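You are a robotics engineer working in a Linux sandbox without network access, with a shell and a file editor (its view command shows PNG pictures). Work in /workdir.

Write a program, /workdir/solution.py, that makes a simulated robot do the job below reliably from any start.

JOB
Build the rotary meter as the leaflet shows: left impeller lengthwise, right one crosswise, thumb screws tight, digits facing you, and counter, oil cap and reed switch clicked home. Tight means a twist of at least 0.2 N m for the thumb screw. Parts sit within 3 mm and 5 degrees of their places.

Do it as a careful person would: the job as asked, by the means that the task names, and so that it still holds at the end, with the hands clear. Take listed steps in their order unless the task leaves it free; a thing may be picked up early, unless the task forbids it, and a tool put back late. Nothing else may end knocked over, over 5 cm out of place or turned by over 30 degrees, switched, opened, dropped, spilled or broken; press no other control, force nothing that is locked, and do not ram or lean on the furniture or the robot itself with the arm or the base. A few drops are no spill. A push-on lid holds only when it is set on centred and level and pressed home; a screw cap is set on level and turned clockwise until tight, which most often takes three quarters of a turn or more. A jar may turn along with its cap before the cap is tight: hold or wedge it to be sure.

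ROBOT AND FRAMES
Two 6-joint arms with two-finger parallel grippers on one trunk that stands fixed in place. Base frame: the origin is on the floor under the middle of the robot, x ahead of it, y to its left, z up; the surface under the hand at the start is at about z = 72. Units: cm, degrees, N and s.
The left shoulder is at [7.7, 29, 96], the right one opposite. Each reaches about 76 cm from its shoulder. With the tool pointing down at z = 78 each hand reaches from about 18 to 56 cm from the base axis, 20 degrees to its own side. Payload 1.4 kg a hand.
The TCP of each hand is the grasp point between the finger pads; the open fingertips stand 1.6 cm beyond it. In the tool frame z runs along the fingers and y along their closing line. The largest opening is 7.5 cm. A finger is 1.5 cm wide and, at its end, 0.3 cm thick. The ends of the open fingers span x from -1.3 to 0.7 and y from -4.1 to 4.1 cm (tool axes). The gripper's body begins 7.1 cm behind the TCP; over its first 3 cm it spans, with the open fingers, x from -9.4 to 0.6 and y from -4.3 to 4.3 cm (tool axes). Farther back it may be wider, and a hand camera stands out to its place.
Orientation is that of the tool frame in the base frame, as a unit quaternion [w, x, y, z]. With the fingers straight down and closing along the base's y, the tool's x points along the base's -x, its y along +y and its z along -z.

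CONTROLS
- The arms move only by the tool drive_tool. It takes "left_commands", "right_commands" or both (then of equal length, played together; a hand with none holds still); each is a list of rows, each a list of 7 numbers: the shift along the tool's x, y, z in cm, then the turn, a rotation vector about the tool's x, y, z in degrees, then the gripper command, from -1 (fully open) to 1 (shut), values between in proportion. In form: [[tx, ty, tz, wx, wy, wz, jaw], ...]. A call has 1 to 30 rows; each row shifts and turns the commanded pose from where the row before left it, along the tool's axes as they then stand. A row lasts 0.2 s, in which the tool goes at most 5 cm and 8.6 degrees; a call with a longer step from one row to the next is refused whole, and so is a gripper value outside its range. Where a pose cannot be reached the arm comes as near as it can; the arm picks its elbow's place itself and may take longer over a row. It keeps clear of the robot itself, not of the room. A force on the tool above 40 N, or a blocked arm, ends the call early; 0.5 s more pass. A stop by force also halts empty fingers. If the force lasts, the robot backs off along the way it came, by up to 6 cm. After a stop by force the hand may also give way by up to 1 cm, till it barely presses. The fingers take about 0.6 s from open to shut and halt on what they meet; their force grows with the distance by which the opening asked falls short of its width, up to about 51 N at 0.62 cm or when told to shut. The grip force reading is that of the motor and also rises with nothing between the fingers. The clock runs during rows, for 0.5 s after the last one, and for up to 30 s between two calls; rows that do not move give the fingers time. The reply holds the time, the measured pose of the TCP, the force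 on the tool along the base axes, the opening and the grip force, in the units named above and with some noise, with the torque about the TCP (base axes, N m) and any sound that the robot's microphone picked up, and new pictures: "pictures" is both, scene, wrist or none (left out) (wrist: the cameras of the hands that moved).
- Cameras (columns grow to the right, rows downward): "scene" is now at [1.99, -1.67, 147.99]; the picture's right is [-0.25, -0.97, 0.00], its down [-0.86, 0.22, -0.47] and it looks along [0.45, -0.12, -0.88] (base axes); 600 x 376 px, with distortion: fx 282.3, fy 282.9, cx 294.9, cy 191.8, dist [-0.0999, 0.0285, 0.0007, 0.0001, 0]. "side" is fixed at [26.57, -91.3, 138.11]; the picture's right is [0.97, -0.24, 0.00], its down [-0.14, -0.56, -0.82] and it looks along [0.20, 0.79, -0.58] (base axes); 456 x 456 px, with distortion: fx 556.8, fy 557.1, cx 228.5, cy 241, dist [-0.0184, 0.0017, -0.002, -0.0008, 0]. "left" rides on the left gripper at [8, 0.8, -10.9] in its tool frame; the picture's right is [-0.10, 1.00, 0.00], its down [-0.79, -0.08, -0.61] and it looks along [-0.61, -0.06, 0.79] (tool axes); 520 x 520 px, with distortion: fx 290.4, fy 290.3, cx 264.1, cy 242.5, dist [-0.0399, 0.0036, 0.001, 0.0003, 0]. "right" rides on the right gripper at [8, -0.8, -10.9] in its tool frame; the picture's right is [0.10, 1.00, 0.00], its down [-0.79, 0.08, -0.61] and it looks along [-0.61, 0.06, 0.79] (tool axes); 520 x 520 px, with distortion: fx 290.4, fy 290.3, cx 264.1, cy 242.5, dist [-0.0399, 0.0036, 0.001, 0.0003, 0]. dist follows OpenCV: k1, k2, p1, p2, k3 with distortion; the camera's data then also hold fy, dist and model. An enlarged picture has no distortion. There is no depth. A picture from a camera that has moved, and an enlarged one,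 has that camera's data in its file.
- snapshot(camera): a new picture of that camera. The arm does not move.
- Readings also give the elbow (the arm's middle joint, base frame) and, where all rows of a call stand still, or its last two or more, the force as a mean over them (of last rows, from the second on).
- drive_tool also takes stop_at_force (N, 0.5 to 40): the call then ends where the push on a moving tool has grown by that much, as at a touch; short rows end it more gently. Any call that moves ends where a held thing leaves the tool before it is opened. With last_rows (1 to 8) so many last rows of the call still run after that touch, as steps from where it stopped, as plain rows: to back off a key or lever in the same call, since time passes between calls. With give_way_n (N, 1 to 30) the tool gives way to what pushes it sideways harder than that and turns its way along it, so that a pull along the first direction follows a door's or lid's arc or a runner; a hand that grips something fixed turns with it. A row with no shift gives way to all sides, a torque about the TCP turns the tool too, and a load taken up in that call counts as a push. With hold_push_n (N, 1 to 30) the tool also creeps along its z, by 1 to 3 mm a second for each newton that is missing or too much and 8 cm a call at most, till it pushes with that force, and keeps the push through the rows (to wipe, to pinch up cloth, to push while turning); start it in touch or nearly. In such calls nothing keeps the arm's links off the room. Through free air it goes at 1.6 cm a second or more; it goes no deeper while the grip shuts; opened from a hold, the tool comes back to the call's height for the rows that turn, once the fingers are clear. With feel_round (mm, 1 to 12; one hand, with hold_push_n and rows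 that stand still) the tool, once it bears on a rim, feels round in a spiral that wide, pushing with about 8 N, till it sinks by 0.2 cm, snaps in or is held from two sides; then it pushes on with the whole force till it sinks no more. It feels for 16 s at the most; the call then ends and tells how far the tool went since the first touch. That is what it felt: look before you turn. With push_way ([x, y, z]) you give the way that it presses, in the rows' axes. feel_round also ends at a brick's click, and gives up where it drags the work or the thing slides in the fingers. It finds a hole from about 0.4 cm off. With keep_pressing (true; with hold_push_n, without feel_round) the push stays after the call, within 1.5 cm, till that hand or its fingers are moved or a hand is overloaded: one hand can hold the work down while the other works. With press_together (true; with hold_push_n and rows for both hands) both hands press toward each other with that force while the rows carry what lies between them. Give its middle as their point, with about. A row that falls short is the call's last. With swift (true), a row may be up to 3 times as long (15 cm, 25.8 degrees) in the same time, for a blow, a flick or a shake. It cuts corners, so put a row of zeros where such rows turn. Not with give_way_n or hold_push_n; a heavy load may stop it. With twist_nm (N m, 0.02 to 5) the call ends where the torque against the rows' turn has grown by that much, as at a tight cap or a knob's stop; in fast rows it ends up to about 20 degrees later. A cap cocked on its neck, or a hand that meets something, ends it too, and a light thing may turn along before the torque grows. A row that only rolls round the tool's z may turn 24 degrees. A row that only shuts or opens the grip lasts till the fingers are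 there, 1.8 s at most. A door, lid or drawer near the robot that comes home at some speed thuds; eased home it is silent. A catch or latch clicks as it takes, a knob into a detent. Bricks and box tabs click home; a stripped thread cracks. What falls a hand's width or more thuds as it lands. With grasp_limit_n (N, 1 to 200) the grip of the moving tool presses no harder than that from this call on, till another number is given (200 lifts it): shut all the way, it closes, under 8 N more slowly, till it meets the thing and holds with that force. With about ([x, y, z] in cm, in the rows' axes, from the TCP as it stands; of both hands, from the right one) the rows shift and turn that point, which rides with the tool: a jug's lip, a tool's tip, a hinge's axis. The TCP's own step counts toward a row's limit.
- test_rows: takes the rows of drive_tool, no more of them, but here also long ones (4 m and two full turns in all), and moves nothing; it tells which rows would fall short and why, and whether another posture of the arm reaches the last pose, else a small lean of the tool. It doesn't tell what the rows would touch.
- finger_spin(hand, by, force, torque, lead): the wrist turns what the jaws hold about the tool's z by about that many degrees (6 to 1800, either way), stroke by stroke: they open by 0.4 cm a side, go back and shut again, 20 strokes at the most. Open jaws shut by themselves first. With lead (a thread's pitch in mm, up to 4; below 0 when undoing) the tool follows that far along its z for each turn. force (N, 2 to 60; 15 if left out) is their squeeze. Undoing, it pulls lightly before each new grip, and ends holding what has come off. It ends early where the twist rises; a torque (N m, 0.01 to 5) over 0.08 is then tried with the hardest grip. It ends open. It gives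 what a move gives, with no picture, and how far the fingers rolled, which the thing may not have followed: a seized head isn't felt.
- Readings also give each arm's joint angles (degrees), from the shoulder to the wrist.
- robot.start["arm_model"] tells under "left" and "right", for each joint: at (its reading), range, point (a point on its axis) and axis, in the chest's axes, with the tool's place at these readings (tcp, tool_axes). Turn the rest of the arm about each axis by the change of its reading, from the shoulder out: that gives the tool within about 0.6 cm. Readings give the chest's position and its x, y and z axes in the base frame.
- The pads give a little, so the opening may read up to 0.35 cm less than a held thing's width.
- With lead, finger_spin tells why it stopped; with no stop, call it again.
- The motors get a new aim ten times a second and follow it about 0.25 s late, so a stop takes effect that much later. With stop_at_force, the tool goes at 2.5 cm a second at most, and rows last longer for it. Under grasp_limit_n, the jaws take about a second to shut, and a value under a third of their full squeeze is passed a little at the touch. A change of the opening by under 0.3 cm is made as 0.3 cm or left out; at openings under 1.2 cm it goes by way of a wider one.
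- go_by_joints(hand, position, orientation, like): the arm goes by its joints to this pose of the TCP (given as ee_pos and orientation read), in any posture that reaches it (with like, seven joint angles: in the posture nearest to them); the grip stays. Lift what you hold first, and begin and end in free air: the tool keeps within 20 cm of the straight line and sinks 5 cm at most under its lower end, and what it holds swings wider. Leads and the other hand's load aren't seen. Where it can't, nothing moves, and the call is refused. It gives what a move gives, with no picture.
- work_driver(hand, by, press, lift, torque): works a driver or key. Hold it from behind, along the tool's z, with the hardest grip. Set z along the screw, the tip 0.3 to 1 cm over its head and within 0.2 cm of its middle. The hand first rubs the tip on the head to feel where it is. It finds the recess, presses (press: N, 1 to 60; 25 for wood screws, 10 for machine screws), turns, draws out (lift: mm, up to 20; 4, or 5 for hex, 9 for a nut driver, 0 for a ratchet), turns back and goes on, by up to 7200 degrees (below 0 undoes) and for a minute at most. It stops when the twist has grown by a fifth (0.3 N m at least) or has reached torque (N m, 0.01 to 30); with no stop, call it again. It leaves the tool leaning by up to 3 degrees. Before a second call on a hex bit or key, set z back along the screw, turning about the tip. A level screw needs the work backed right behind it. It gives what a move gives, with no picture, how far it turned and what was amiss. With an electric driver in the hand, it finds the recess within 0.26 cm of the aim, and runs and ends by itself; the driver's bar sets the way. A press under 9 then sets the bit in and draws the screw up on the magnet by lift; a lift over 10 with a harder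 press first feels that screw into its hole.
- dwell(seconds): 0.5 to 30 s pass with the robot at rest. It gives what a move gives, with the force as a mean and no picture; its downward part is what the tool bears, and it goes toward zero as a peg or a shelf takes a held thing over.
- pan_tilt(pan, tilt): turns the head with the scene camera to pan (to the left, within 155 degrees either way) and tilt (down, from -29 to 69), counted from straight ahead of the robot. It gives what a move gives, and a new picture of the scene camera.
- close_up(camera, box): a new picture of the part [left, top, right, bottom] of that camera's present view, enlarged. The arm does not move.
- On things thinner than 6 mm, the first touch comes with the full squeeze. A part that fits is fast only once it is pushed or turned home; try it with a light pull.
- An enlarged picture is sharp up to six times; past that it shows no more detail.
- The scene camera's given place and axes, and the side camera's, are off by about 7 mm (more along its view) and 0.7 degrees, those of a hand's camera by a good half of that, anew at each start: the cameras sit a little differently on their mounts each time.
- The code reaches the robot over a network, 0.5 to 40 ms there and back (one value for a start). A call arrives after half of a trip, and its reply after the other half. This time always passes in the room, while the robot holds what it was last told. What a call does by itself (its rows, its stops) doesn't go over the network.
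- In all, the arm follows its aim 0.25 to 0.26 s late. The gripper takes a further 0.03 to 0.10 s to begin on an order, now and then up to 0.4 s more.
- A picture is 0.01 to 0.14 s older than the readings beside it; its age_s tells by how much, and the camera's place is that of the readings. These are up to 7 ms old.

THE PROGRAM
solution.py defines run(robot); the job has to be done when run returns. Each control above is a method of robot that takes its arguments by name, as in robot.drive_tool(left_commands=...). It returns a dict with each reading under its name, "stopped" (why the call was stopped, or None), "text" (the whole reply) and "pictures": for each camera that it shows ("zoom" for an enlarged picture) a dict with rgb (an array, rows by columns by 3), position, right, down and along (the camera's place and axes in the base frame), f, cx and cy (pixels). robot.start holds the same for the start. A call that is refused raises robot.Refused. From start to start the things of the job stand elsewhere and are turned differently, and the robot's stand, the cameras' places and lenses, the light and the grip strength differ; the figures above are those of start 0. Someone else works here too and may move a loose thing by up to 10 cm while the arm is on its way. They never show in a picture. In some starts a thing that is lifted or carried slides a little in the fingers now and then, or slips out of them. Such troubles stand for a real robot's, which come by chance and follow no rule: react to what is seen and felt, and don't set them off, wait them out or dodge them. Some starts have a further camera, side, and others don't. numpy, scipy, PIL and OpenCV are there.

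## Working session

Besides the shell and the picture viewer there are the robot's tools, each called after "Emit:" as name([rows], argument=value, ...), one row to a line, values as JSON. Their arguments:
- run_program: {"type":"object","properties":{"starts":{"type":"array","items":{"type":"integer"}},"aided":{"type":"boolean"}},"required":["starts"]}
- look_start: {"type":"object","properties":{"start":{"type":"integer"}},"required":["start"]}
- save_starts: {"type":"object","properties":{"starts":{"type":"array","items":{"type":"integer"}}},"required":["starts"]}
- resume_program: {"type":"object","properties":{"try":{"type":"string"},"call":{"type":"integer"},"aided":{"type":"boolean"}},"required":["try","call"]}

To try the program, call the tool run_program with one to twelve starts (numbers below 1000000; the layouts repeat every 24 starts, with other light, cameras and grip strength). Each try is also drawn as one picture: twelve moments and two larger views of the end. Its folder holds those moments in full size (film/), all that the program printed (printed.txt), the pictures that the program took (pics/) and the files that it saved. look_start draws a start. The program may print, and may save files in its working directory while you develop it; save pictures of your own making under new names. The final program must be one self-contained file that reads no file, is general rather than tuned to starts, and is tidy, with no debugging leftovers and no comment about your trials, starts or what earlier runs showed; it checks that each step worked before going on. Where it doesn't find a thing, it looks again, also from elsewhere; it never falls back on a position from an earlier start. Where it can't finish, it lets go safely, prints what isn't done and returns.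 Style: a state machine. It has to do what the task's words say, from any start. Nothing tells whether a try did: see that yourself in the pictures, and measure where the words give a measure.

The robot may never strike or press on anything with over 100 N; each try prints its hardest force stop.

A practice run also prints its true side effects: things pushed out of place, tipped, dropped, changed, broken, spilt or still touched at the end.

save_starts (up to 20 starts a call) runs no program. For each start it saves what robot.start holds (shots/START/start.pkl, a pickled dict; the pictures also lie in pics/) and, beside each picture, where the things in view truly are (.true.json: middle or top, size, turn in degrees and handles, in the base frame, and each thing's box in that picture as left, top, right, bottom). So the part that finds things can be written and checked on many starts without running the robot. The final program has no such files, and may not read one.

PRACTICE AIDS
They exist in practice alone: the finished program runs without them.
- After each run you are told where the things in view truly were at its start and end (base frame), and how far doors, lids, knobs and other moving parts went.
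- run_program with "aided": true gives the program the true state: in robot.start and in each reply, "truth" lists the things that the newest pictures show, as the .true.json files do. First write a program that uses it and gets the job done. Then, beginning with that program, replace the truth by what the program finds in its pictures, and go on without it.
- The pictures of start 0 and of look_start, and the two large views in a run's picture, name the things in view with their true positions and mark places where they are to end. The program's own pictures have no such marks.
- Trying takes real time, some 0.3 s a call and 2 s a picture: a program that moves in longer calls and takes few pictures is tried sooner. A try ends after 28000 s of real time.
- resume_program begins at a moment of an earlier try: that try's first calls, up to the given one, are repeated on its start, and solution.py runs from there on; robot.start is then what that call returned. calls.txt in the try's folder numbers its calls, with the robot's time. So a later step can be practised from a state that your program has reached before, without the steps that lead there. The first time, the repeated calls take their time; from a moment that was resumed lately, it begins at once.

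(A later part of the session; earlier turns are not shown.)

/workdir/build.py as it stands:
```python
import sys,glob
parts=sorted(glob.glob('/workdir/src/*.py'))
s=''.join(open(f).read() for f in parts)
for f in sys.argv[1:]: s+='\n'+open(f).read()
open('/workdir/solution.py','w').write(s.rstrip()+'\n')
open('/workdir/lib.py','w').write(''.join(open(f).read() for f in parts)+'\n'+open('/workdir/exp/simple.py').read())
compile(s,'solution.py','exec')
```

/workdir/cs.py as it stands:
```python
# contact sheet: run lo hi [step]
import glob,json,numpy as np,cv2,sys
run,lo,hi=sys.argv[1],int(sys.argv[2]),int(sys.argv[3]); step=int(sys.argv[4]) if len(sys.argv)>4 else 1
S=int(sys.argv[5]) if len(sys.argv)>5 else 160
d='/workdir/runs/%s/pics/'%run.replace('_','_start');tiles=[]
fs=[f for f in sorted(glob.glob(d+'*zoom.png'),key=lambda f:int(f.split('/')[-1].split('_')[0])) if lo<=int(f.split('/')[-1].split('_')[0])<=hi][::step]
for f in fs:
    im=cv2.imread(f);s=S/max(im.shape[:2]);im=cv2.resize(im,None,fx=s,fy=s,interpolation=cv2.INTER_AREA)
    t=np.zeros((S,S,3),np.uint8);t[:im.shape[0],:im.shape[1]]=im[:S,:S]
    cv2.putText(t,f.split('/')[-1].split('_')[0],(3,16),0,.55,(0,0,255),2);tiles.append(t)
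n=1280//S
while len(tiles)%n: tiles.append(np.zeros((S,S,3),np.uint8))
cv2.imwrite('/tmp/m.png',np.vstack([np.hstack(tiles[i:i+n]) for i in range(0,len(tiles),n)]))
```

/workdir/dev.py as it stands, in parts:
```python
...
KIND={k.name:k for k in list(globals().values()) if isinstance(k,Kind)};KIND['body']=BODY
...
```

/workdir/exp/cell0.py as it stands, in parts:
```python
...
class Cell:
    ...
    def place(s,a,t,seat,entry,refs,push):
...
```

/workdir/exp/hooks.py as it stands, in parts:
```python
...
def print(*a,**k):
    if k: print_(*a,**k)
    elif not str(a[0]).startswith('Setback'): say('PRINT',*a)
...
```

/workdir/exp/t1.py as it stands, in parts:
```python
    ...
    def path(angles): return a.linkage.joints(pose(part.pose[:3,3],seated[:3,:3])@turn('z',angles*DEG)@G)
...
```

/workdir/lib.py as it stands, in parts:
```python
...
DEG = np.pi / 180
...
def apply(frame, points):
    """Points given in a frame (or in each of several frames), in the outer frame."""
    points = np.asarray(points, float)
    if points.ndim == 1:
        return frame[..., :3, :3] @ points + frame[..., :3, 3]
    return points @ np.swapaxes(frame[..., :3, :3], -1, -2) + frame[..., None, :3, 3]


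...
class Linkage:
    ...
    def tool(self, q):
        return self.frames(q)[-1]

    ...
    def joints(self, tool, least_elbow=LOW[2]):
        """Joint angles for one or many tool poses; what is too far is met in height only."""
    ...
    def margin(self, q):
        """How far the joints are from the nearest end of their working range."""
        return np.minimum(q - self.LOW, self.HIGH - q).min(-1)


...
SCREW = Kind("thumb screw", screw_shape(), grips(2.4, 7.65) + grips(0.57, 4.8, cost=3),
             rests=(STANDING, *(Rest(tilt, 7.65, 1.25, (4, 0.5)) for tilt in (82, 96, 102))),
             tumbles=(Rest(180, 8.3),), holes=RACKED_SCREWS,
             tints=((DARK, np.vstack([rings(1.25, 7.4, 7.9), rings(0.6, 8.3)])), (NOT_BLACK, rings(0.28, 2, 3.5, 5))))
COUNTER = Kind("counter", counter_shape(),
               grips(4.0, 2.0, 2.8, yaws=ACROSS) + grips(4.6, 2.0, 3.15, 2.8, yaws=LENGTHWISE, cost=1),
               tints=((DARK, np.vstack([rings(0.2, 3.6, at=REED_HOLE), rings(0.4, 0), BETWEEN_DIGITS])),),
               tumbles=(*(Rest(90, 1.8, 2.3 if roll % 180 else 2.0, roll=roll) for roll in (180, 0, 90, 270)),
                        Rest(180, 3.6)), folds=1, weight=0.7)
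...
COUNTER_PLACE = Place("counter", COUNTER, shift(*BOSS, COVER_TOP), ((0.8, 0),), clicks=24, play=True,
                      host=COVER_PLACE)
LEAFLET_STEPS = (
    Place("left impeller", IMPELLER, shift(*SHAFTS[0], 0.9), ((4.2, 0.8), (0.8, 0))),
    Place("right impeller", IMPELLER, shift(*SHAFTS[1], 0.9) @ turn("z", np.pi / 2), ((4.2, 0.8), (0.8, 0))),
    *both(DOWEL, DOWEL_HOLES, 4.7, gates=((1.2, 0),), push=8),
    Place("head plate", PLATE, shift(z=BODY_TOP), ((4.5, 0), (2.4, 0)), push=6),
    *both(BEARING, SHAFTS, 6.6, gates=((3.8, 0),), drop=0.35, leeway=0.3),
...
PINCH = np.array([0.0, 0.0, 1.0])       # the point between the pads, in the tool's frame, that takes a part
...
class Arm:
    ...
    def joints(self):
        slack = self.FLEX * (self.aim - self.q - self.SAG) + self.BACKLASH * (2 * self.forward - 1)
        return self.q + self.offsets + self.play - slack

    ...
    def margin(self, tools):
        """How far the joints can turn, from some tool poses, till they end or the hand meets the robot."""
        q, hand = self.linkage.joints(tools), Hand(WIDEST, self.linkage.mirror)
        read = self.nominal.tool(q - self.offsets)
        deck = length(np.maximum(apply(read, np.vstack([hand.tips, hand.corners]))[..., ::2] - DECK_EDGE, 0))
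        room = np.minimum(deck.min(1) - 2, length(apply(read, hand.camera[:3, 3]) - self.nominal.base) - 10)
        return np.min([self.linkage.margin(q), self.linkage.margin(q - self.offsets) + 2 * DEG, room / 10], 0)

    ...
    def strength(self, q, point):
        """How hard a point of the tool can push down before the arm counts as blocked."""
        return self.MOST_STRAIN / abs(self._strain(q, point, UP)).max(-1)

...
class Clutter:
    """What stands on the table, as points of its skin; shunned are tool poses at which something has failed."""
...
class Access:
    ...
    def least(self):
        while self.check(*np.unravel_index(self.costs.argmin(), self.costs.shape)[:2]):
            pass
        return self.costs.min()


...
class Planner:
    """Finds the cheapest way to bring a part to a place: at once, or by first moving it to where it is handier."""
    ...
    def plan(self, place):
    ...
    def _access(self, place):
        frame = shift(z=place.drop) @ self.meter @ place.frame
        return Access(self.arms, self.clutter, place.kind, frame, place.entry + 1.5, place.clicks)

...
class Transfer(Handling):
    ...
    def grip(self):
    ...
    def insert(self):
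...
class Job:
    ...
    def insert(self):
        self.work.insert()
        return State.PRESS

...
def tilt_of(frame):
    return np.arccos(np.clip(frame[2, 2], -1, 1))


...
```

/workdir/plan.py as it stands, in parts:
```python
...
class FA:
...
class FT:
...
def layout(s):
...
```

```bash
cd /workdir; cat > /tmp/pc.py <<'E'
import sys; sys.path.insert(0,'/workdir')
from plan import *
for s in range(24):
    B,known,st=layout(s)
    arms=[FA(st,h) for h in('left','right')];T=[FT(KIND[n],B@f) for n,f in known]
    for pl in LEAFLET_STEPS:
        if pl is COUNTER_PLACE: break
        if pl.kind is SCREW and not pl.thread: continue
        c=[t for t in T if t.kind is pl.kind and not t.built]
        if c: c[0].pose=B@pl.frame; c[0].built=True
    t=[t for t in T if t.kind is COUNTER]
    if not t: continue
    t=t[0]
    P=Planner(arms,Clutter(np.vstack([apply(o.pose,o.shape.skin) for o in T if o is not t])),B,t)
    p=P.plan(pl); tool=B@p.place.frame@p.spin@p.grasp;q=p.arm.linkage.joints(tool)
    print(s,'w%.1f h%.2f %s %.1f take %.1f set %.1f p%d strength %.0f margin %.0f'%(p.grip.width,p.grip.frame[2,3],p.arm.side,p.cost,P.taking.least(),P._access(pl).least(),180-tilt_of(tool)/DEG,p.arm.strength(q,PINCH),p.arm.margin(tool[None])[0]/DEG),p.place.name,(q/DEG).round(),flush=True)
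E
timeout 300 ./py /tmp/pc.py
```

```text
0 w4.0 h2.00 right 1.6 take 0.3 set 0.3 p5 strength 30 margin 2 counter [ 21.  39.  80.  59.   5. 111.]
1 w4.0 h2.00 right 0.6 take 0.1 set 0.5 p15 strength 30 margin 18 counter [ 13.  47.  64.  66.  15. -76.]
2 w4.0 h2.00 right 0.5 take 0.1 set 0.3 p15 strength 29 margin 22 counter [ 32.  49.  61.  62.  13. -57.]
3 w4.6 h3.15 right 2.5 take 0.1 set 1.7 p25 strength 26 margin 37 counter [19. 48. 62. 47. -8. 17.]
4 w4.0 h2.00 right 0.6 take 0.1 set 0.5 p15 strength 30 margin 18 counter [ 13.  47.  64.  66.  15. -76.]
5 w4.0 h2.00 right 0.6 take 0.2 set 0.3 p19 strength 29 margin 27 counter [ 31.  46.  67.  57.  17. -58.]
6 w4.6 h3.15 right 2.8 take 0.7 set 0.2 p5 strength 34 margin 23 counter [29. 39. 76. 61. -2. 29.]
7 w4.0 h2.00 right 0.5 take 0.1 set 0.3 p15 strength 30 margin 25 counter [ 27.  43.  72.  59.  13. -62.]
8 w4.0 h2.00 right 0.8 take 0.1 set 0.5 p15 strength 29 margin 17 counter [ 19.  50.  58.  67.  14. -70.]
9 w4.0 h2.00 left 0.5 take 0.2 set 0.2 p25 strength 35 margin 46 counter [  9.  25. 102.  38. -20.  51.]
10 w4.0 h2.00 right 1.1 take 0.1 set 0.3 p5 strength 30 margin 17 counter [ 31.  48.  62.  67.   4. -59.]
11 w4.0 h2.00 right 0.6 take 0.1 set 0.3 p0 strength 33 margin 14 counter [ 9. 35. 86. 59.  0. 99.]
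12 w4.0 h2.00 left 0.5 take 0.1 set 0.3 p19 strength 29 margin 27 counter [-34.  46.  66.  57. -16.  55.]
13 w4.0 h2.00 right 0.9 take 0.1 set 0.3 p4 strength 29 margin 9 counter [ 14.  35.  86.  58.   5. 104.]
14 w4.0 h2.00 right 1.1 take 0.2 set 0.2 p5 strength 28 margin 7 counter [ 16.  34.  88.  56.   5. 106.]
15 w4.0 h2.00 left 1.6 take 0.1 set 0.2 p34 strength 25 margin 48 counter [-37.  37.  85.  36. -27.  48.]
16 w4.0 h2.00 right 0.3 take 0.1 set 0.2 p9 strength 34 margin 29 counter [ 31.  34.  85.  55.   8. -59.]
17 w4.0 h2.00 right 0.8 take 0.3 set 0.3 p5 strength 29 margin 19 counter [ 22.  42.  75.  65.  -5. -68.]
18 w4.0 h2.00 right 1.0 take 0.2 set 0.3 p5 strength 28 margin 9 counter [ 14.  37.  84.  58.   5. 104.]
19 w4.0 h2.00 right 1.0 take 0.2 set 0.2 p4 strength 30 margin 9 counter [ 14.  33.  89.  57.   4. 104.]
20 w4.0 h2.00 right 0.9 take 0.1 set 0.2 p5 strength 29 margin 9 counter [ 14.  34.  87.  57.   5. 104.]
21 w4.0 h2.00 right 0.4 take 0.1 set 0.3 p14 strength 31 margin 26 counter [ 26.  41.  74.  58.  13. -62.]
22 w4.0 h2.00 right 1.7 take 0.3 set 0.3 p5 strength 29 margin 3 counter [ 20.  38.  82.  58.   5. 110.]
23 w4.0 h2.00 right 0.5 take 0.2 set 0.2 p14 strength 30 margin 27 counter [ 41.  44.  70.  57.  11. -49.]
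```

```bash
cd /workdir; python3 build.py; cp solution.py sol_v2.py; diff sol_v1.py sol_v2.py | grep -c '^>' ; ./py -c "import solution"
```

```text
19
```

Emit:
run_program(starts=[132,133,134,135,136,137,138,139,140,141,142,143])

```text
start 132: the program ran to its end; ended at 1675 s after 769 calls; force stops 0; side effects: none; picture: runs/034_start132/film.png
truly, at the start (base frame, cm): impeller middle [51.6, 33.9, 75.0], turned -174.0 degrees; dowel pin middle [41.5, 26.0, 74.2], turned -90.0 degrees; ball bearing middle [31.9, 11.1, 72.6], turned -71.0 degrees; timing gear middle [33.4, 23.8, 72.7], turned 55.0 degrees; impeller middle [56.7, 1.4, 76.7], turned 62.0 degrees; dowel pin middle [41.5, 20.5, 74.2], turned -90.0 degrees; ball bearing middle [33.6, -2.0, 72.6], turned -154.0 degrees; timing gear middle [55.2, -10.8, 72.7], turned 111.0 degrees; head plate middle [54.3, -26.5, 72.7], turned -102.0 degrees; magnet coupling middle [38.6, -10.7, 72.6], turned 20.0 degrees; gear cover middle [43.8, -28.5, 74.4], turned 73.0 degrees; thumb screw middle [46.9, 29.1, 73.8], turned 166.0 degrees; thumb screw middle [43.2, 10.7, 72.8], turned 96.0 degrees; oil cap middle [28.3, -1.6, 72.9], turned 147.0 degrees; counter middle [31.4, -17.1, 73.8], turned -83.0 degrees; reed switch middle [37.0, 2.5, 74.0], turned 39.0 degrees
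truly, at the end (base frame, cm): impeller middle [46.5, -2.1, 77.7], turned 0.0 degrees; dowel pin middle [48.3, -5.1, 78.5], turned -162.0 degrees; ball bearing middle [46.5, -2.1, 79.1], turned -1.0 degrees; timing gear middle [46.5, 1.1, 80.4], turned 75.0 degrees; impeller middle [46.5, 1.1, 77.7], turned 89.0 degrees; dowel pin middle [48.3, 4.1, 78.5], turned -101.0 degrees; ball bearing middle [46.5, 1.1, 79.1], turned 155.0 degrees; timing gear middle [46.5, -2.1, 80.4], turned -168.0 degrees; head plate middle [46.5, -0.5, 78.6], turned -90.0 degrees; magnet coupling middle [46.5, 1.1, 81.7], turned 7.0 degrees; gear cover middle [46.6, -0.5, 81.7], turned -90.0 degrees; thumb screw middle [46.1, 4.8, 81.1], turned 39.0 degrees; thumb screw middle [46.1, -5.8, 81.1], turned 119.0 degrees; oil cap middle [47.9, -3.0, 84.2], turned 149.0 degrees; counter middle [46.6, 1.1, 85.1], turned -90.0 degrees; reed switch middle [47.2, 1.1, 87.7], turned 90.0 degrees
Setback: the head plate has to be taken anew
Setback: the left ball bearing does not sit right
Setback: the thumb screw has to be taken anew
Setback: the thumb screw has to be taken anew
Setback: the right arm was stopped: stopped in row 22 (right hand): the held thing left the tool; the commanded pose is now the measured one

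start 133: the program ran to its end; ended at 1423 s after 706 calls; force stops 0; side effects: none; picture: runs/034_start133/film.png
truly, at the start (base frame, cm): impeller middle [60.4, 8.9, 76.7], turned -132.0 degrees; dowel pin middle [41.5, 11.0, 74.2], turned -90.0 degrees; ball bearing middle [29.5, 1.9, 72.6], turned -79.0 degrees; timing gear middle [55.9, -9.5, 72.7], turned -50.0 degrees; impeller middle [55.5, 1.0, 77.6], turned -125.0 degrees; dowel pin middle [41.5, 5.5, 74.2], turned -90.0 degrees; ball bearing middle [33.7, -22.7, 72.6], turned 160.0 degrees; timing gear middle [32.3, -41.4, 72.7], turned 100.0 degrees; head plate middle [45.1, -29.9, 72.7], turned -18.0 degrees; magnet coupling middle [36.0, 7.5, 72.6], turned -180.0 degrees; gear cover middle [36.4, -9.0, 74.5], turned -42.0 degrees; thumb screw middle [50.1, 15.2, 72.8], turned 108.0 degrees; thumb screw middle [48.1, 0.8, 76.6], turned -90.0 degrees; oil cap middle [31.2, -31.7, 72.9], turned -13.0 degrees; counter middle [42.7, -40.8, 73.8], turned -74.0 degrees; reed switch middle [41.5, 0.0, 74.4], turned -90.0 degrees
truly, at the end (base frame, cm): impeller middle [46.5, -17.1, 77.7], turned 180.0 degrees; dowel pin middle [48.3, -20.1, 78.5], turned -80.0 degrees; ball bearing middle [46.5, -17.1, 79.1], turned 172.0 degrees; timing gear middle [46.5, -17.1, 80.4], turned 52.0 degrees; impeller middle [46.5, -13.9, 77.7], turned -91.0 degrees; dowel pin middle [48.3, -10.9, 78.5], turned 162.0 degrees; ball bearing middle [46.5, -13.9, 79.1], turned -113.0 degrees; timing gear middle [46.5, -13.9, 80.4], turned -90.0 degrees; head plate middle [46.5, -15.6, 78.6], turned -90.0 degrees; magnet coupling middle [46.5, -13.9, 81.7], turned 109.0 degrees; gear cover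 middle [46.6, -15.5, 81.7], turned -90.0 degrees; thumb screw middle [46.1, -20.8, 81.1], turned 4.0 degrees; thumb screw middle [46.1, -10.2, 81.1], turned -87.0 degrees; oil cap middle [47.8, -18.0, 84.2], turned -3.0 degrees; counter middle [46.6, -13.9, 85.1], turned -90.0 degrees; reed switch middle [47.2, -13.9, 87.7], turned -80.0 degrees
Setback: the thumb screw has to be taken anew

start 134: the program ran to its end; ended at 1725 s after 827 calls; force stops 1, the hardest at 40 N; side effects: none; picture: runs/034_start134/film.png
truly, at the start (base frame, cm): impeller middle [52.2, 16.0, 76.7], turned 99.0 degrees; dowel pin middle [41.5, 11.0, 74.2], turned -90.0 degrees; ball bearing middle [59.8, -10.8, 72.6], turned -177.0 degrees; timing gear middle [59.4, -23.6, 72.7], turned 167.0 degrees; impeller middle [63.1, 4.2, 73.1], turned -36.0 degrees; dowel pin middle [41.5, 5.5, 74.2], turned -90.0 degrees; ball bearing middle [31.9, 2.7, 72.6], turned 78.0 degrees; timing gear middle [28.2, -13.7, 72.7], turned -91.0 degrees; head plate middle [56.5, -38.0, 72.7], turned -86.0 degrees; magnet coupling middle [32.6, -2.5, 72.6], turned 35.0 degrees; gear cover middle [44.5, -32.1, 74.4], turned -65.0 degrees; thumb screw middle [48.1, 9.8, 76.6], turned -90.0 degrees; thumb screw middle [50.9, -4.1, 72.8], turned 83.0 degrees; oil cap middle [34.0, -8.8, 72.9], turned -3.0 degrees; counter middle [30.7, -30.2, 73.8], turned 59.0 degrees; reed switch middle [34.4, -22.0, 74.0], turned -8.0 degrees
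truly, at the end (base frame, cm): impeller middle [46.5, -13.9, 77.7], turned 89.0 degrees; dowel pin middle [48.3, -20.1, 78.5], turned -51.0 degrees; ball bearing middle [46.6, -17.1, 79.1], turned 161.0 degrees; timing gear middle [46.6, -17.1, 80.4], turned -123.0 degrees; impeller middle [46.5, -17.1, 77.7], turned 180.0 degrees; dowel pin middle [48.3, -10.9, 78.5], turned -148.0 degrees; ball bearing middle [46.5, -13.9, 79.1], turned 97.0 degrees; timing gear middle [46.5, -13.9, 80.4], turned -42.0 degrees; head plate middle [46.6, -15.5, 78.6], turned -90.0 degrees; magnet coupling middle [46.5, -13.9, 81.7], turned -55.0 degrees; gear cover middle [46.5, -15.5, 81.7], turned -90.0 degrees; thumb screw middle [46.1, -10.2, 81.1], turned 178.0 degrees; thumb screw middle [46.1, -20.8, 81.1], turned -1.0 degrees; oil cap middle [47.8, -18.0, 84.2], turned 23.0 degrees; counter middle [46.5, -13.9, 85.1], turned -90.0 degrees; reed switch middle [47.1, -13.9, 87.7], turned -105.0 degrees
Setback: the impeller is no longer where it was
Setback: the impeller lies a little differently
Setback: the impeller has to be taken anew
Setback: the right ball bearing does not sit right
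Setback: the thumb screw has to be taken anew
Setback: the right arm was stopped: stopped in row 21 (right hand): the held thing left the tool; the commanded pose is now the measured one
Setback: the right arm was stopped: stopped in row 20 (right hand): the held thing left the tool; the commanded pose is now the measured one
Setback: the right arm was stopped: out of reach
Setback: the right arm was stopped: stopped in row 3 (right hand): the force on the tool passed its limit at 40 N (the readings are from after the stop); the commanded pose is now the measured one

start 135: the program ran to its end; ended at 1788 s after 786 calls; force stops 0; side effects: none; picture: runs/034_start135/film.png
truly, at the start (base frame, cm): impeller middle [50.5, 20.0, 77.6], turned -65.0 degrees; dowel pin middle [36.5, 21.0, 74.2], turned -90.0 degrees; ball bearing middle [23.8, -0.4, 72.6], turned -72.0 degrees; timing gear middle [38.5, -16.5, 72.7], turned -142.0 degrees; impeller middle [50.5, 11.0, 77.6], turned -125.0 degrees; dowel pin middle [36.5, 15.5, 74.2], turned -90.0 degrees; ball bearing middle [54.3, -15.2, 72.6], turned 41.0 degrees; timing gear middle [57.5, -3.2, 72.7], turned 75.0 degrees; head plate middle [51.5, -21.7, 72.7], turned 4.0 degrees; magnet coupling middle [22.5, -20.3, 72.6], turned -30.0 degrees; gear cover middle [49.6, -33.4, 74.4], turned -21.0 degrees; thumb screw middle [44.5, 25.0, 73.7], turned -162.0 degrees; thumb screw middle [44.6, 6.5, 73.8], turned -16.0 degrees; oil cap middle [28.2, -1.4, 72.9], turned 83.0 degrees; counter middle [36.5, -23.5, 73.8], turned -37.0 degrees; reed switch middle [40.3, 3.9, 72.7], turned 4.0 degrees
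truly, at the end (base frame, cm): impeller middle [41.5, -3.9, 77.7], turned -89.0 degrees; dowel pin middle [43.3, -0.9, 78.5], turned -56.0 degrees; ball bearing middle [41.5, -7.1, 79.1], turned 166.0 degrees; timing gear middle [41.5, -3.9, 80.4], turned -165.0 degrees; impeller middle [41.5, -7.1, 77.7], turned -179.0 degrees; dowel pin middle [43.3, -10.1, 78.5], turned -91.0 degrees; ball bearing middle [41.5, -3.9, 79.1], turned 50.0 degrees; timing gear middle [41.5, -7.1, 80.4], turned 106.0 degrees; head plate middle [41.5, -5.5, 78.6], turned -89.0 degrees; magnet coupling middle [41.5, -3.9, 81.7], turned 60.0 degrees; gear cover middle [41.5, -5.5, 81.7], turned -90.0 degrees; thumb screw middle [41.1, -0.2, 81.1], turned 50.0 degrees; thumb screw middle [41.1, -10.8, 81.1], turned -36.0 degrees; oil cap middle [42.8, -8.0, 84.2], turned 79.0 degrees; counter middle [41.4, -3.9, 85.1], turned -90.0 degrees; reed switch middle [42.0, -3.9, 87.7], turned 170.0 degrees
Setback: the head plate has to be taken anew
Setback: the left ball bearing does not sit right
Setback: the gear cover has to be taken anew
Setback: the thumb screw has to be taken anew
Setback: the thumb screw has to be taken anew
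Setback: the right arm was stopped: stopped in row 23 (right hand): the held thing left the tool; the commanded pose is now the measured one

start 136: the program ran to its end; ended at 1498 s after 702 calls; force stops 0; side effects: none; picture: runs/034_start136/film.png
truly, at the start (base frame, cm): impeller middle [50.5, 15.0, 77.6], turned -65.0 degrees; dowel pin middle [36.5, 16.0, 74.2], turned -90.0 degrees; ball bearing middle [30.0, 6.2, 72.6], turned -90.0 degrees; timing gear middle [30.8, -16.8, 72.7], turned 48.0 degrees; impeller middle [50.6, -2.3, 76.7], turned -74.0 degrees; dowel pin middle [36.5, 10.5, 74.2], turned -90.0 degrees; ball bearing middle [27.6, -10.9, 72.6], turned -118.0 degrees; timing gear middle [56.3, -10.4, 72.7], turned 121.0 degrees; head plate middle [55.3, -32.9, 72.7], turned -82.0 degrees; magnet coupling middle [23.5, 15.5, 72.6], turned 149.0 degrees; gear cover middle [40.5, -23.9, 74.5], turned 102.0 degrees; thumb screw middle [43.1, 14.8, 76.6], turned -90.0 degrees; thumb screw middle [44.7, 0.2, 72.8], turned 98.0 degrees; oil cap middle [30.7, -34.6, 72.9], turned 156.0 degrees; counter middle [39.4, -38.8, 73.8], turned 81.0 degrees; reed switch middle [33.1, -0.1, 74.0], turned -38.0 degrees
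truly, at the end (base frame, cm): impeller middle [41.5, -12.1, 77.7], turned 0.0 degrees; dowel pin middle [43.3, -15.1, 78.5], turned -91.0 degrees; ball bearing middle [41.5, -8.9, 79.1], turned -160.0 degrees; timing gear middle [41.5, -8.9, 80.4], turned 75.0 degrees; impeller middle [41.5, -8.9, 77.7], turned -90.0 degrees; dowel pin middle [43.3, -5.9, 78.5], turned -109.0 degrees; ball bearing middle [41.5, -12.1, 79.1], turned 110.0 degrees; timing gear middle [41.5, -12.1, 80.4], turned 142.0 degrees; head plate middle [41.5, -10.6, 78.6], turned -90.0 degrees; magnet coupling middle [41.5, -8.9, 81.7], turned 176.0 degrees; gear cover middle [41.5, -10.5, 81.7], turned -90.0 degrees; thumb screw middle [41.1, -5.2, 81.1], turned -120.0 degrees; thumb screw middle [41.1, -15.8, 81.1], turned 133.0 degrees; oil cap middle [42.8, -13.0, 84.2], turned -25.0 degrees; counter middle [41.5, -8.9, 85.1], turned -90.0 degrees; reed switch middle [42.1, -8.9, 87.7], turned -82.0 degrees
Setback: the thumb screw has to be taken anew
Setback: the right arm was stopped: out of reach
Setback: the right arm was stopped: stopped in row 18 (right hand): the held thing left the tool; the commanded pose is now the measured one

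start 137: the program ran to its end; ended at 1530 s after 750 calls; force stops 0; side effects: none; picture: runs/034_start137/film.png
truly, at the start (base frame, cm): impeller middle [51.9, 12.1, 73.1], turned 78.0 degrees; dowel pin middle [41.5, 6.0, 74.2], turned -90.0 degrees; ball bearing middle [37.6, -18.5, 72.6], turned 76.0 degrees; timing gear middle [28.5, -16.3, 72.7], turned 48.0 degrees; impeller middle [51.8, -9.8, 76.7], turned -45.0 degrees; dowel pin middle [41.5, 0.5, 74.2], turned -90.0 degrees; ball bearing middle [53.7, -16.8, 72.6], turned -70.0 degrees; timing gear middle [59.3, -16.2, 72.7], turned -79.0 degrees; head plate middle [56.6, -29.7, 72.7], turned -116.0 degrees; magnet coupling middle [33.0, -26.5, 72.6], turned 2.0 degrees; gear cover middle [39.3, -44.3, 74.4], turned 98.0 degrees; thumb screw middle [48.1, 4.8, 76.6], turned -90.0 degrees; thumb screw middle [48.1, -4.2, 76.6], turned -90.0 degrees; oil cap middle [38.3, -33.5, 72.9], turned -15.0 degrees; counter middle [30.0, -41.6, 73.8], turned 172.0 degrees; reed switch middle [41.6, -14.3, 74.1], turned -1.0 degrees
truly, at the end (base frame, cm): impeller middle [46.5, -22.1, 77.7], turned 0.0 degrees; dowel pin middle [48.3, -25.1, 78.5], turned -101.0 degrees; ball bearing middle [46.5, -18.9, 79.1], turned 17.0 degrees; timing gear middle [46.5, -18.9, 80.4], turned 85.0 degrees; impeller middle [46.5, -18.9, 77.7], turned -90.0 degrees; dowel pin middle [48.3, -15.9, 78.5], turned -91.0 degrees; timing gear middle [46.5, -22.1, 80.4], turned -70.0 degrees; head plate middle [46.5, -20.5, 78.6], turned -90.0 degrees; magnet coupling middle [46.5, -18.9, 81.7], turned -60.0 degrees; gear cover middle [46.5, -20.5, 81.7], turned -90.0 degrees; thumb screw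 middle [46.1, -25.8, 81.1], turned -174.0 degrees; thumb screw middle [46.1, -15.2, 81.1], turned -122.0 degrees; oil cap middle [47.8, -23.1, 84.2], turned 17.0 degrees; counter middle [46.5, -18.9, 85.1], turned -90.0 degrees; reed switch middle [47.1, -18.9, 87.7], turned -5.0 degrees; large nozzle middle [29.5, 38.5, 75.2], turned -90.0 degrees
Setback: the fingers missed the impeller
Setback: the fingers missed the impeller
Setback: the impeller is not where it was let go
Setback: the left ball bearing does not sit right
Setback: the right ball bearing does not sit right

start 138: the program ran to its end; ended at 1380 s after 730 calls; force stops 0; side effects: none; picture: runs/034_start138/film.png
truly, at the start (base frame, cm): impeller middle [55.0, 15.9, 76.7], turned -96.0 degrees; dowel pin middle [41.5, 11.0, 74.2], turned -90.0 degrees; ball bearing middle [58.3, -8.5, 72.6], turned -80.0 degrees; timing gear middle [34.3, -1.6, 72.7], turned 150.0 degrees; impeller middle [55.5, 1.0, 77.6], turned -125.0 degrees; dowel pin middle [41.5, 5.5, 74.2], turned -90.0 degrees; ball bearing middle [40.1, -16.6, 72.6], turned 155.0 degrees; timing gear middle [50.2, -26.3, 72.7], turned -138.0 degrees; head plate middle [60.3, -43.1, 72.7], turned -83.0 degrees; magnet coupling middle [30.6, 8.7, 72.6], turned 120.0 degrees; gear cover middle [34.4, -23.4, 74.5], turned -7.0 degrees; thumb screw middle [48.1, 9.8, 76.6], turned -90.0 degrees; thumb screw middle [48.1, 0.8, 76.6], turned -90.0 degrees; oil cap middle [36.8, -36.5, 72.9], turned -92.0 degrees; counter middle [31.5, -45.0, 73.8], turned -16.0 degrees; reed switch middle [45.2, -5.8, 74.0], turned 7.0 degrees
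truly, at the end (base frame, cm): impeller middle [46.5, -17.1, 77.7], turned 180.0 degrees; dowel pin middle [48.3, -20.1, 78.5], turned -52.0 degrees; ball bearing middle [46.5, -13.9, 79.1], turned -121.0 degrees; timing gear middle [46.4, -13.9, 80.4], turned 165.0 degrees; impeller middle [46.5, -13.9, 77.7], turned -91.0 degrees; dowel pin middle [48.3, -10.9, 78.5], turned -93.0 degrees; ball bearing middle [46.5, -17.1, 79.1], turned -178.0 degrees; timing gear middle [46.5, -17.2, 80.4], turned -137.0 degrees; head plate middle [46.5, -15.5, 78.6], turned -90.0 degrees; magnet coupling middle [46.5, -13.9, 81.7], turned 19.0 degrees; gear cover middle [46.6, -15.6, 81.7], turned -90.0 degrees; thumb screw middle [46.1, -20.8, 81.1], turned -158.0 degrees; thumb screw middle [46.1, -10.2, 81.1], turned -119.0 degrees; oil cap middle [47.9, -18.1, 84.2], turned -67.0 degrees; counter middle [46.6, -14.0, 85.1], turned -90.0 degrees; reed switch middle [47.2, -14.0, 87.7], turned -5.0 degrees
Setback: the head plate lies a little differently
Setback: the left ball bearing does not sit right

start 139: the program ran to its end; ended at 1397 s after 718 calls; force stops 0; side effects: none; picture: runs/034_start139/film.png
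truly, at the start (base frame, cm): impeller middle [60.5, 7.7, 76.7], turned 20.0 degrees; dowel pin middle [41.5, 11.0, 74.2], turned -90.0 degrees; ball bearing middle [25.2, -11.1, 72.6], turned -19.0 degrees; timing gear middle [35.4, -10.1, 72.7], turned -142.0 degrees; impeller middle [54.5, -5.9, 76.7], turned -47.0 degrees; dowel pin middle [41.5, 5.5, 74.2], turned -90.0 degrees; ball bearing middle [28.4, -22.8, 72.6], turned -23.0 degrees; timing gear middle [54.4, -26.3, 72.7], turned 76.0 degrees; head plate middle [51.5, -38.7, 72.7], turned -102.0 degrees; magnet coupling middle [53.4, -13.6, 72.6], turned 118.0 degrees; gear cover middle [38.5, -38.5, 74.4], turned -81.0 degrees; thumb screw middle [48.1, 9.8, 76.6], turned -90.0 degrees; thumb screw middle [48.1, 0.8, 76.6], turned -90.0 degrees; oil cap middle [36.5, -20.7, 72.9], turned -76.0 degrees; counter middle [29.1, -29.0, 73.8], turned -70.0 degrees; reed switch middle [44.1, -3.7, 74.0], turned 87.0 degrees
truly, at the end (base frame, cm): impeller middle [46.5, -17.1, 77.7], turned 0.0 degrees; dowel pin middle [48.3, -20.1, 78.5], turned -52.0 degrees; ball bearing middle [46.5, -17.1, 79.1], turned -30.0 degrees; timing gear middle [46.4, -13.9, 80.4], turned -126.0 degrees; impeller middle [46.5, -13.9, 77.7], turned -90.0 degrees; dowel pin middle [48.3, -10.9, 78.5], turned -90.0 degrees; ball bearing middle [46.4, -13.9, 79.1], turned -70.0 degrees; timing gear middle [46.5, -17.1, 80.4], turned 87.0 degrees; head plate middle [46.4, -15.4, 78.6], turned -90.0 degrees; magnet coupling middle [46.4, -13.9, 81.7], turned 114.0 degrees; gear cover middle [46.4, -15.5, 81.7], turned -90.0 degrees; thumb screw middle [46.1, -20.8, 81.1], turned -175.0 degrees; thumb screw middle [46.1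, -10.2, 81.1], turned -103.0 degrees; oil cap middle [47.7, -18.0, 84.2], turned -74.0 degrees; counter middle [46.4, -13.9, 85.1], turned -90.0 degrees; reed switch middle [47.0, -13.9, 87.7], turned 40.0 degrees
Setback: the left ball bearing does not sit right

start 140: the program ran to its end; ended at 1547 s after 731 calls; force stops 0; side effects: none; picture: runs/034_start140/film.png
truly, at the start (base frame, cm): impeller middle [62.3, 10.1, 76.7], turned -156.0 degrees; dowel pin middle [41.5, 11.0, 74.2], turned -90.0 degrees; ball bearing middle [33.0, -5.4, 72.6], turned 149.0 degrees; timing gear middle [35.3, 4.4, 72.7], turned 6.0 degrees; impeller middle [51.7, -5.6, 76.7], turned 55.0 degrees; dowel pin middle [41.5, 5.5, 74.2], turned -90.0 degrees; ball bearing middle [29.4, -17.3, 72.6], turned -65.0 degrees; timing gear middle [35.7, -14.9, 72.7], turned 72.0 degrees; head plate middle [48.6, -39.8, 72.7], turned -66.0 degrees; magnet coupling middle [58.6, -20.8, 72.6], turned -69.0 degrees; gear cover middle [34.3, -40.8, 74.4], turned 133.0 degrees; thumb screw middle [48.6, 14.3, 72.8], turned 98.0 degrees; thumb screw middle [48.1, 0.8, 76.6], turned -90.0 degrees; oil cap middle [34.4, -21.8, 72.9], turned 36.0 degrees; counter middle [39.1, -29.9, 73.8], turned -80.0 degrees; reed switch middle [32.3, -10.0, 74.0], turned 123.0 degrees
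truly, at the end (base frame, cm): impeller middle [46.5, -17.1, 77.7], turned 179.0 degrees; dowel pin middle [48.3, -20.1, 78.5], turned -39.0 degrees; ball bearing middle [46.5, -13.9, 79.1], turned 155.0 degrees; timing gear middle [46.4, -17.1, 80.4], turned 160.0 degrees; impeller middle [46.5, -13.9, 77.7], turned 89.0 degrees; dowel pin middle [48.3, -10.9, 78.5], turned -90.0 degrees; ball bearing middle [46.4, -17.1, 79.1], turned -146.0 degrees; timing gear middle [46.5, -13.9, 80.4], turned 77.0 degrees; head plate middle [46.4, -15.6, 78.6], turned -90.0 degrees; magnet coupling middle [46.5, -13.9, 81.7], turned -72.0 degrees; gear cover middle [46.5, -15.5, 81.7], turned -90.0 degrees; thumb screw middle [46.1, -20.8, 81.1], turned 7.0 degrees; thumb screw middle [46.1, -10.2, 81.1], turned -126.0 degrees; oil cap middle [47.7, -18.0, 84.2], turned 36.0 degrees; counter middle [46.5, -13.9, 85.1], turned -90.0 degrees; reed switch middle [47.1, -13.9, 87.7], turned 64.0 degrees
Setback: the thumb screw has to be taken anew
Setback: the right arm was stopped: stopped in row 20 (right hand): the held thing left the tool; the commanded pose is now the measured one
Setback: the right arm was stopped: stopped in row 18 (right hand): the held thing left the tool; the commanded pose is now the measured one
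Setback: the right arm was stopped: stopped in row 20 (right hand): the held thing left the tool; the commanded pose is now the measured one

start 141: the program ran to its end; ended at 1380 s after 677 calls; force stops 0; side effects: none; picture: runs/034_start141/film.png
truly, at the start (base frame, cm): impeller middle [55.5, 15.0, 77.6], turned -65.0 degrees; dowel pin middle [41.5, 16.0, 74.2], turned -90.0 degrees; ball bearing middle [34.8, 17.7, 72.6], turned 132.0 degrees; timing gear middle [37.1, -9.9, 72.7], turned -95.0 degrees; impeller middle [57.7, -9.7, 76.7], turned -169.0 degrees; dowel pin middle [41.5, 10.5, 74.2], turned -90.0 degrees; ball bearing middle [32.2, -20.5, 72.6], turned 175.0 degrees; timing gear middle [57.6, -3.8, 72.7], turned 45.0 degrees; head plate middle [56.6, -30.5, 72.7], turned -106.0 degrees; magnet coupling middle [28.3, -0.3, 72.6], turned 96.0 degrees; gear cover middle [35.6, -39.1, 74.4], turned -105.0 degrees; thumb screw middle [48.1, 14.8, 76.6], turned -90.0 degrees; thumb screw middle [48.1, 5.8, 76.6], turned -90.0 degrees; oil cap middle [36.2, -18.3, 72.9], turned -31.0 degrees; counter middle [38.5, -26.4, 73.8], turned 162.0 degrees; reed switch middle [47.1, 0.9, 74.0], turned -164.0 degrees
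truly, at the end (base frame, cm): impeller middle [46.5, -12.1, 77.7], turned 0.0 degrees; dowel pin middle [48.3, -15.1, 78.5], turned -101.0 degrees; ball bearing middle [46.5, -12.1, 79.1], turned 97.0 degrees; timing gear middle [46.5, -8.9, 80.4], turned -71.0 degrees; impeller middle [46.5, -8.9, 77.7], turned -90.0 degrees; dowel pin middle [48.3, -5.9, 78.5], turned -101.0 degrees; ball bearing middle [46.5, -8.9, 79.1], turned -102.0 degrees; timing gear middle [46.5, -12.1, 80.4], turned 54.0 degrees; head plate middle [46.5, -10.5, 78.6], turned -90.0 degrees; magnet coupling middle [46.5, -8.9, 81.7], turned 48.0 degrees; gear cover middle [46.5, -10.5, 81.7], turned -90.0 degrees; thumb screw middle [46.1, -5.2, 81.1], turned -117.0 degrees; thumb screw middle [46.1, -15.8, 81.1], turned -127.0 degrees; oil cap middle [47.8, -13.0, 84.2], turned -33.0 degrees; counter middle [46.5, -8.9, 85.1], turned -90.0 degrees; reed switch middle [47.1, -8.9, 87.7], turned -152.0 degrees
Setback: the left ball bearing does not sit right
Setback: the right ball bearing does not sit right

start 142: the program ran to its end; ended at 1404 s after 697 calls; force stops 0; side effects: none; picture: runs/034_start142/film.png
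truly, at the start (base frame, cm): impeller middle [55.5, 15.0, 77.6], turned -65.0 degrees; dowel pin middle [41.5, 16.0, 74.2], turned -90.0 degrees; ball bearing middle [34.4, 14.5, 72.6], turned 26.0 degrees; timing gear middle [36.8, -20.0, 72.7], turned 65.0 degrees; impeller middle [49.9, -0.5, 76.7], turned -174.0 degrees; dowel pin middle [41.5, 10.5, 74.2], turned -90.0 degrees; ball bearing middle [34.5, -7.9, 72.6], turned -102.0 degrees; timing gear middle [61.3, -25.8, 72.7], turned 151.0 degrees; head plate middle [58.1, -10.7, 72.8], turned 45.0 degrees; magnet coupling middle [34.6, 1.4, 72.6], turned 70.0 degrees; gear cover middle [40.8, -32.0, 74.4], turned 46.0 degrees; thumb screw middle [48.1, 14.8, 76.6], turned -90.0 degrees; thumb screw middle [48.1, 5.8, 76.6], turned -90.0 degrees; oil cap middle [29.1, -11.6, 72.9], turned -178.0 degrees; counter middle [29.7, -35.2, 73.8], turned -1.0 degrees; reed switch middle [42.6, -3.3, 74.1], turned 7.0 degrees
truly, at the end (base frame, cm): impeller middle [46.5, -12.1, 77.7], turned 1.0 degrees; dowel pin middle [48.3, -15.1, 78.5], turned -86.0 degrees; ball bearing middle [46.6, -12.1, 79.1], turned -64.0 degrees; timing gear middle [46.5, -9.0, 80.4], turned -124.0 degrees; impeller middle [46.5, -9.0, 77.7], turned 91.0 degrees; dowel pin middle [48.3, -5.9, 78.5], turned -101.0 degrees; ball bearing middle [46.5, -9.0, 79.1], turned -55.0 degrees; timing gear middle [46.6, -12.1, 80.4], turned -160.0 degrees; head plate middle [46.5, -10.5, 78.6], turned -90.0 degrees; magnet coupling middle [46.5, -8.9, 81.7], turned -8.0 degrees; gear cover middle [46.5, -10.6, 81.7], turned -90.0 degrees; thumb screw middle [46.1, -15.8, 81.1], turned -157.0 degrees; thumb screw middle [46.1, -5.2, 81.1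], turned -106.0 degrees; oil cap middle [47.8, -13.1, 84.2], turned 172.0 degrees; counter middle [46.5, -9.0, 85.1], turned -90.0 degrees; reed switch middle [47.1, -9.0, 87.7], turned 123.0 degrees
Setback: the head plate has to be taken anew
Setback: the ball bearing is not where it was seen

start 143: the program ran to its end; ended at 1646 s after 779 calls; force stops 0; side effects: none; picture: runs/034_start143/film.png
truly, at the start (base frame, cm): impeller middle [60.1, 23.4, 73.1], turned 44.0 degrees; dowel pin middle [36.5, 26.0, 74.2], turned -90.0 degrees; ball bearing middle [29.6, 1.8, 72.6], turned -77.0 degrees; timing gear middle [57.7, -0.1, 72.7], turned -69.0 degrees; impeller middle [56.2, 7.3, 76.7], turned -1.0 degrees; dowel pin middle [36.5, 20.5, 74.2], turned -90.0 degrees; ball bearing middle [23.4, -0.6, 72.6], turned 57.0 degrees; timing gear middle [39.9, -26.1, 72.7], turned 72.0 degrees; head plate middle [52.3, -15.0, 72.7], turned -2.0 degrees; magnet coupling middle [57.1, 18.2, 72.6], turned -125.0 degrees; gear cover middle [35.4, -12.6, 74.4], turned 176.0 degrees; thumb screw middle [43.1, 24.8, 76.6], turned -90.0 degrees; thumb screw middle [43.1, 15.8, 76.6], turned -90.0 degrees; oil cap middle [21.1, -17.5, 72.9], turned -112.0 degrees; counter middle [29.7, -24.2, 73.8], turned -106.0 degrees; reed switch middle [32.6, 16.5, 74.0], turned 43.0 degrees
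truly, at the end (base frame, cm): impeller middle [41.5, -2.1, 77.7], turned -180.0 degrees; dowel pin middle [43.3, 4.1, 78.5], turned -124.0 degrees; ball bearing middle [41.5, 1.1, 79.1], turned -148.0 degrees; timing gear middle [41.5, -2.1, 80.4], turned -30.0 degrees; impeller middle [41.5, 1.1, 77.7], turned -89.0 degrees; dowel pin middle [43.3, -5.2, 78.5], turned -79.0 degrees; ball bearing middle [41.5, -2.1, 79.1], turned -60.0 degrees; timing gear middle [41.5, 1.1, 80.4], turned 155.0 degrees; head plate middle [41.5, -0.6, 78.6], turned -90.0 degrees; magnet coupling middle [41.5, 1.1, 81.7], turned -78.0 degrees; gear cover middle [41.5, -0.6, 81.7], turned -90.0 degrees; thumb screw middle [41.1, 4.8, 81.1], turned -130.0 degrees; thumb screw middle [41.1, -5.8, 81.1], turned -111.0 degrees; oil cap middle [42.8, -3.1, 84.2], turned 160.0 degrees; counter middle [41.5, 1.0, 85.1], turned -90.0 degrees; reed switch middle [42.1, 1.0, 87.7], turned 56.0 degrees
Setback: the impeller has to be taken anew
Setback: the head plate has to be taken anew
Setback: the left ball bearing does not sit right
Setback: the left arm was stopped: stopped in row 14 (left hand): the held thing left the tool; the commanded pose is now the measured one
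Setback: the right arm was stopped: stopped in row 16 (right hand): the held thing left the tool; the commanded pose is now the measured one
```

```bash
cd /workdir; for s in $(seq 132 143); do echo "== $s"; cat runs/034_start$s/printed.txt; done
```

```text
== 132
Setback: the head plate has to be taken anew
Setback: the left ball bearing does not sit right
Setback: the thumb screw has to be taken anew
Setback: the thumb screw has to be taken anew
Setback: the right arm was stopped: stopped in row 22 (right hand): the held thing left the tool; the commanded pose is now the measured one
== 133
Setback: the thumb screw has to be taken anew
== 134
Setback: the impeller is no longer where it was
Setback: the impeller lies a little differently
Setback: the impeller has to be taken anew
Setback: the right ball bearing does not sit right
Setback: the thumb screw has to be taken anew
Setback: the right arm was stopped: stopped in row 21 (right hand): the held thing left the tool; the commanded pose is now the measured one
Setback: the right arm was stopped: stopped in row 20 (right hand): the held thing left the tool; the commanded pose is now the measured one
Setback: the right arm was stopped: out of reach
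Setback: the right arm was stopped: stopped in row 3 (right hand): the force on the tool passed its limit at 40 N (the readings are from after the stop); the commanded pose is now the measured one
== 135
Setback: the head plate has to be taken anew
Setback: the left ball bearing does not sit right
Setback: the gear cover has to be taken anew
Setback: the thumb screw has to be taken anew
Setback: the thumb screw has to be taken anew
Setback: the right arm was stopped: stopped in row 23 (right hand): the held thing left the tool; the commanded pose is now the measured one
== 136
Setback: the thumb screw has to be taken anew
Setback: the right arm was stopped: out of reach
Setback: the right arm was stopped: stopped in row 18 (right hand): the held thing left the tool; the commanded pose is now the measured one
== 137
Setback: the fingers missed the impeller
Setback: the fingers missed the impeller
Setback: the impeller is not where it was let go
Setback: the left ball bearing does not sit right
Setback: the right ball bearing does not sit right
== 138
Setback: the head plate lies a little differently
Setback: the left ball bearing does not sit right
== 139
Setback: the left ball bearing does not sit right
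== 140
Setback: the thumb screw has to be taken anew
Setback: the right arm was stopped: stopped in row 20 (right hand): the held thing left the tool; the commanded pose is now the measured one
Setback: the right arm was stopped: stopped in row 18 (right hand): the held thing left the tool; the commanded pose is now the measured one
Setback: the right arm was stopped: stopped in row 20 (right hand): the held thing left the tool; the commanded pose is now the measured one
== 141
Setback: the left ball bearing does not sit right
Setback: the right ball bearing does not sit right
== 142
Setback: the head plate has to be taken anew
Setback: the ball bearing is not where it was seen
== 143
Setback: the impeller has to be taken anew
Setback: the head plate has to be taken anew
Setback: the left ball bearing does not sit right
Setback: the left arm was stopped: stopped in row 14 (left hand): the held thing left the tool; the commanded pose is now the measured one
Setback: the right arm was stopped: stopped in row 16 (right hand): the held thing left the tool; the commanded pose is now the measured one
```

```bash
cd /workdir; ./py cs.py 034_137 300 440 1 160; cp /tmp/m.png /tmp/m1.png; ./py cs.py 034_140 420 790 1 128; cp /tmp/m.png /tmp/m2.png
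```

```text
(no output)
```

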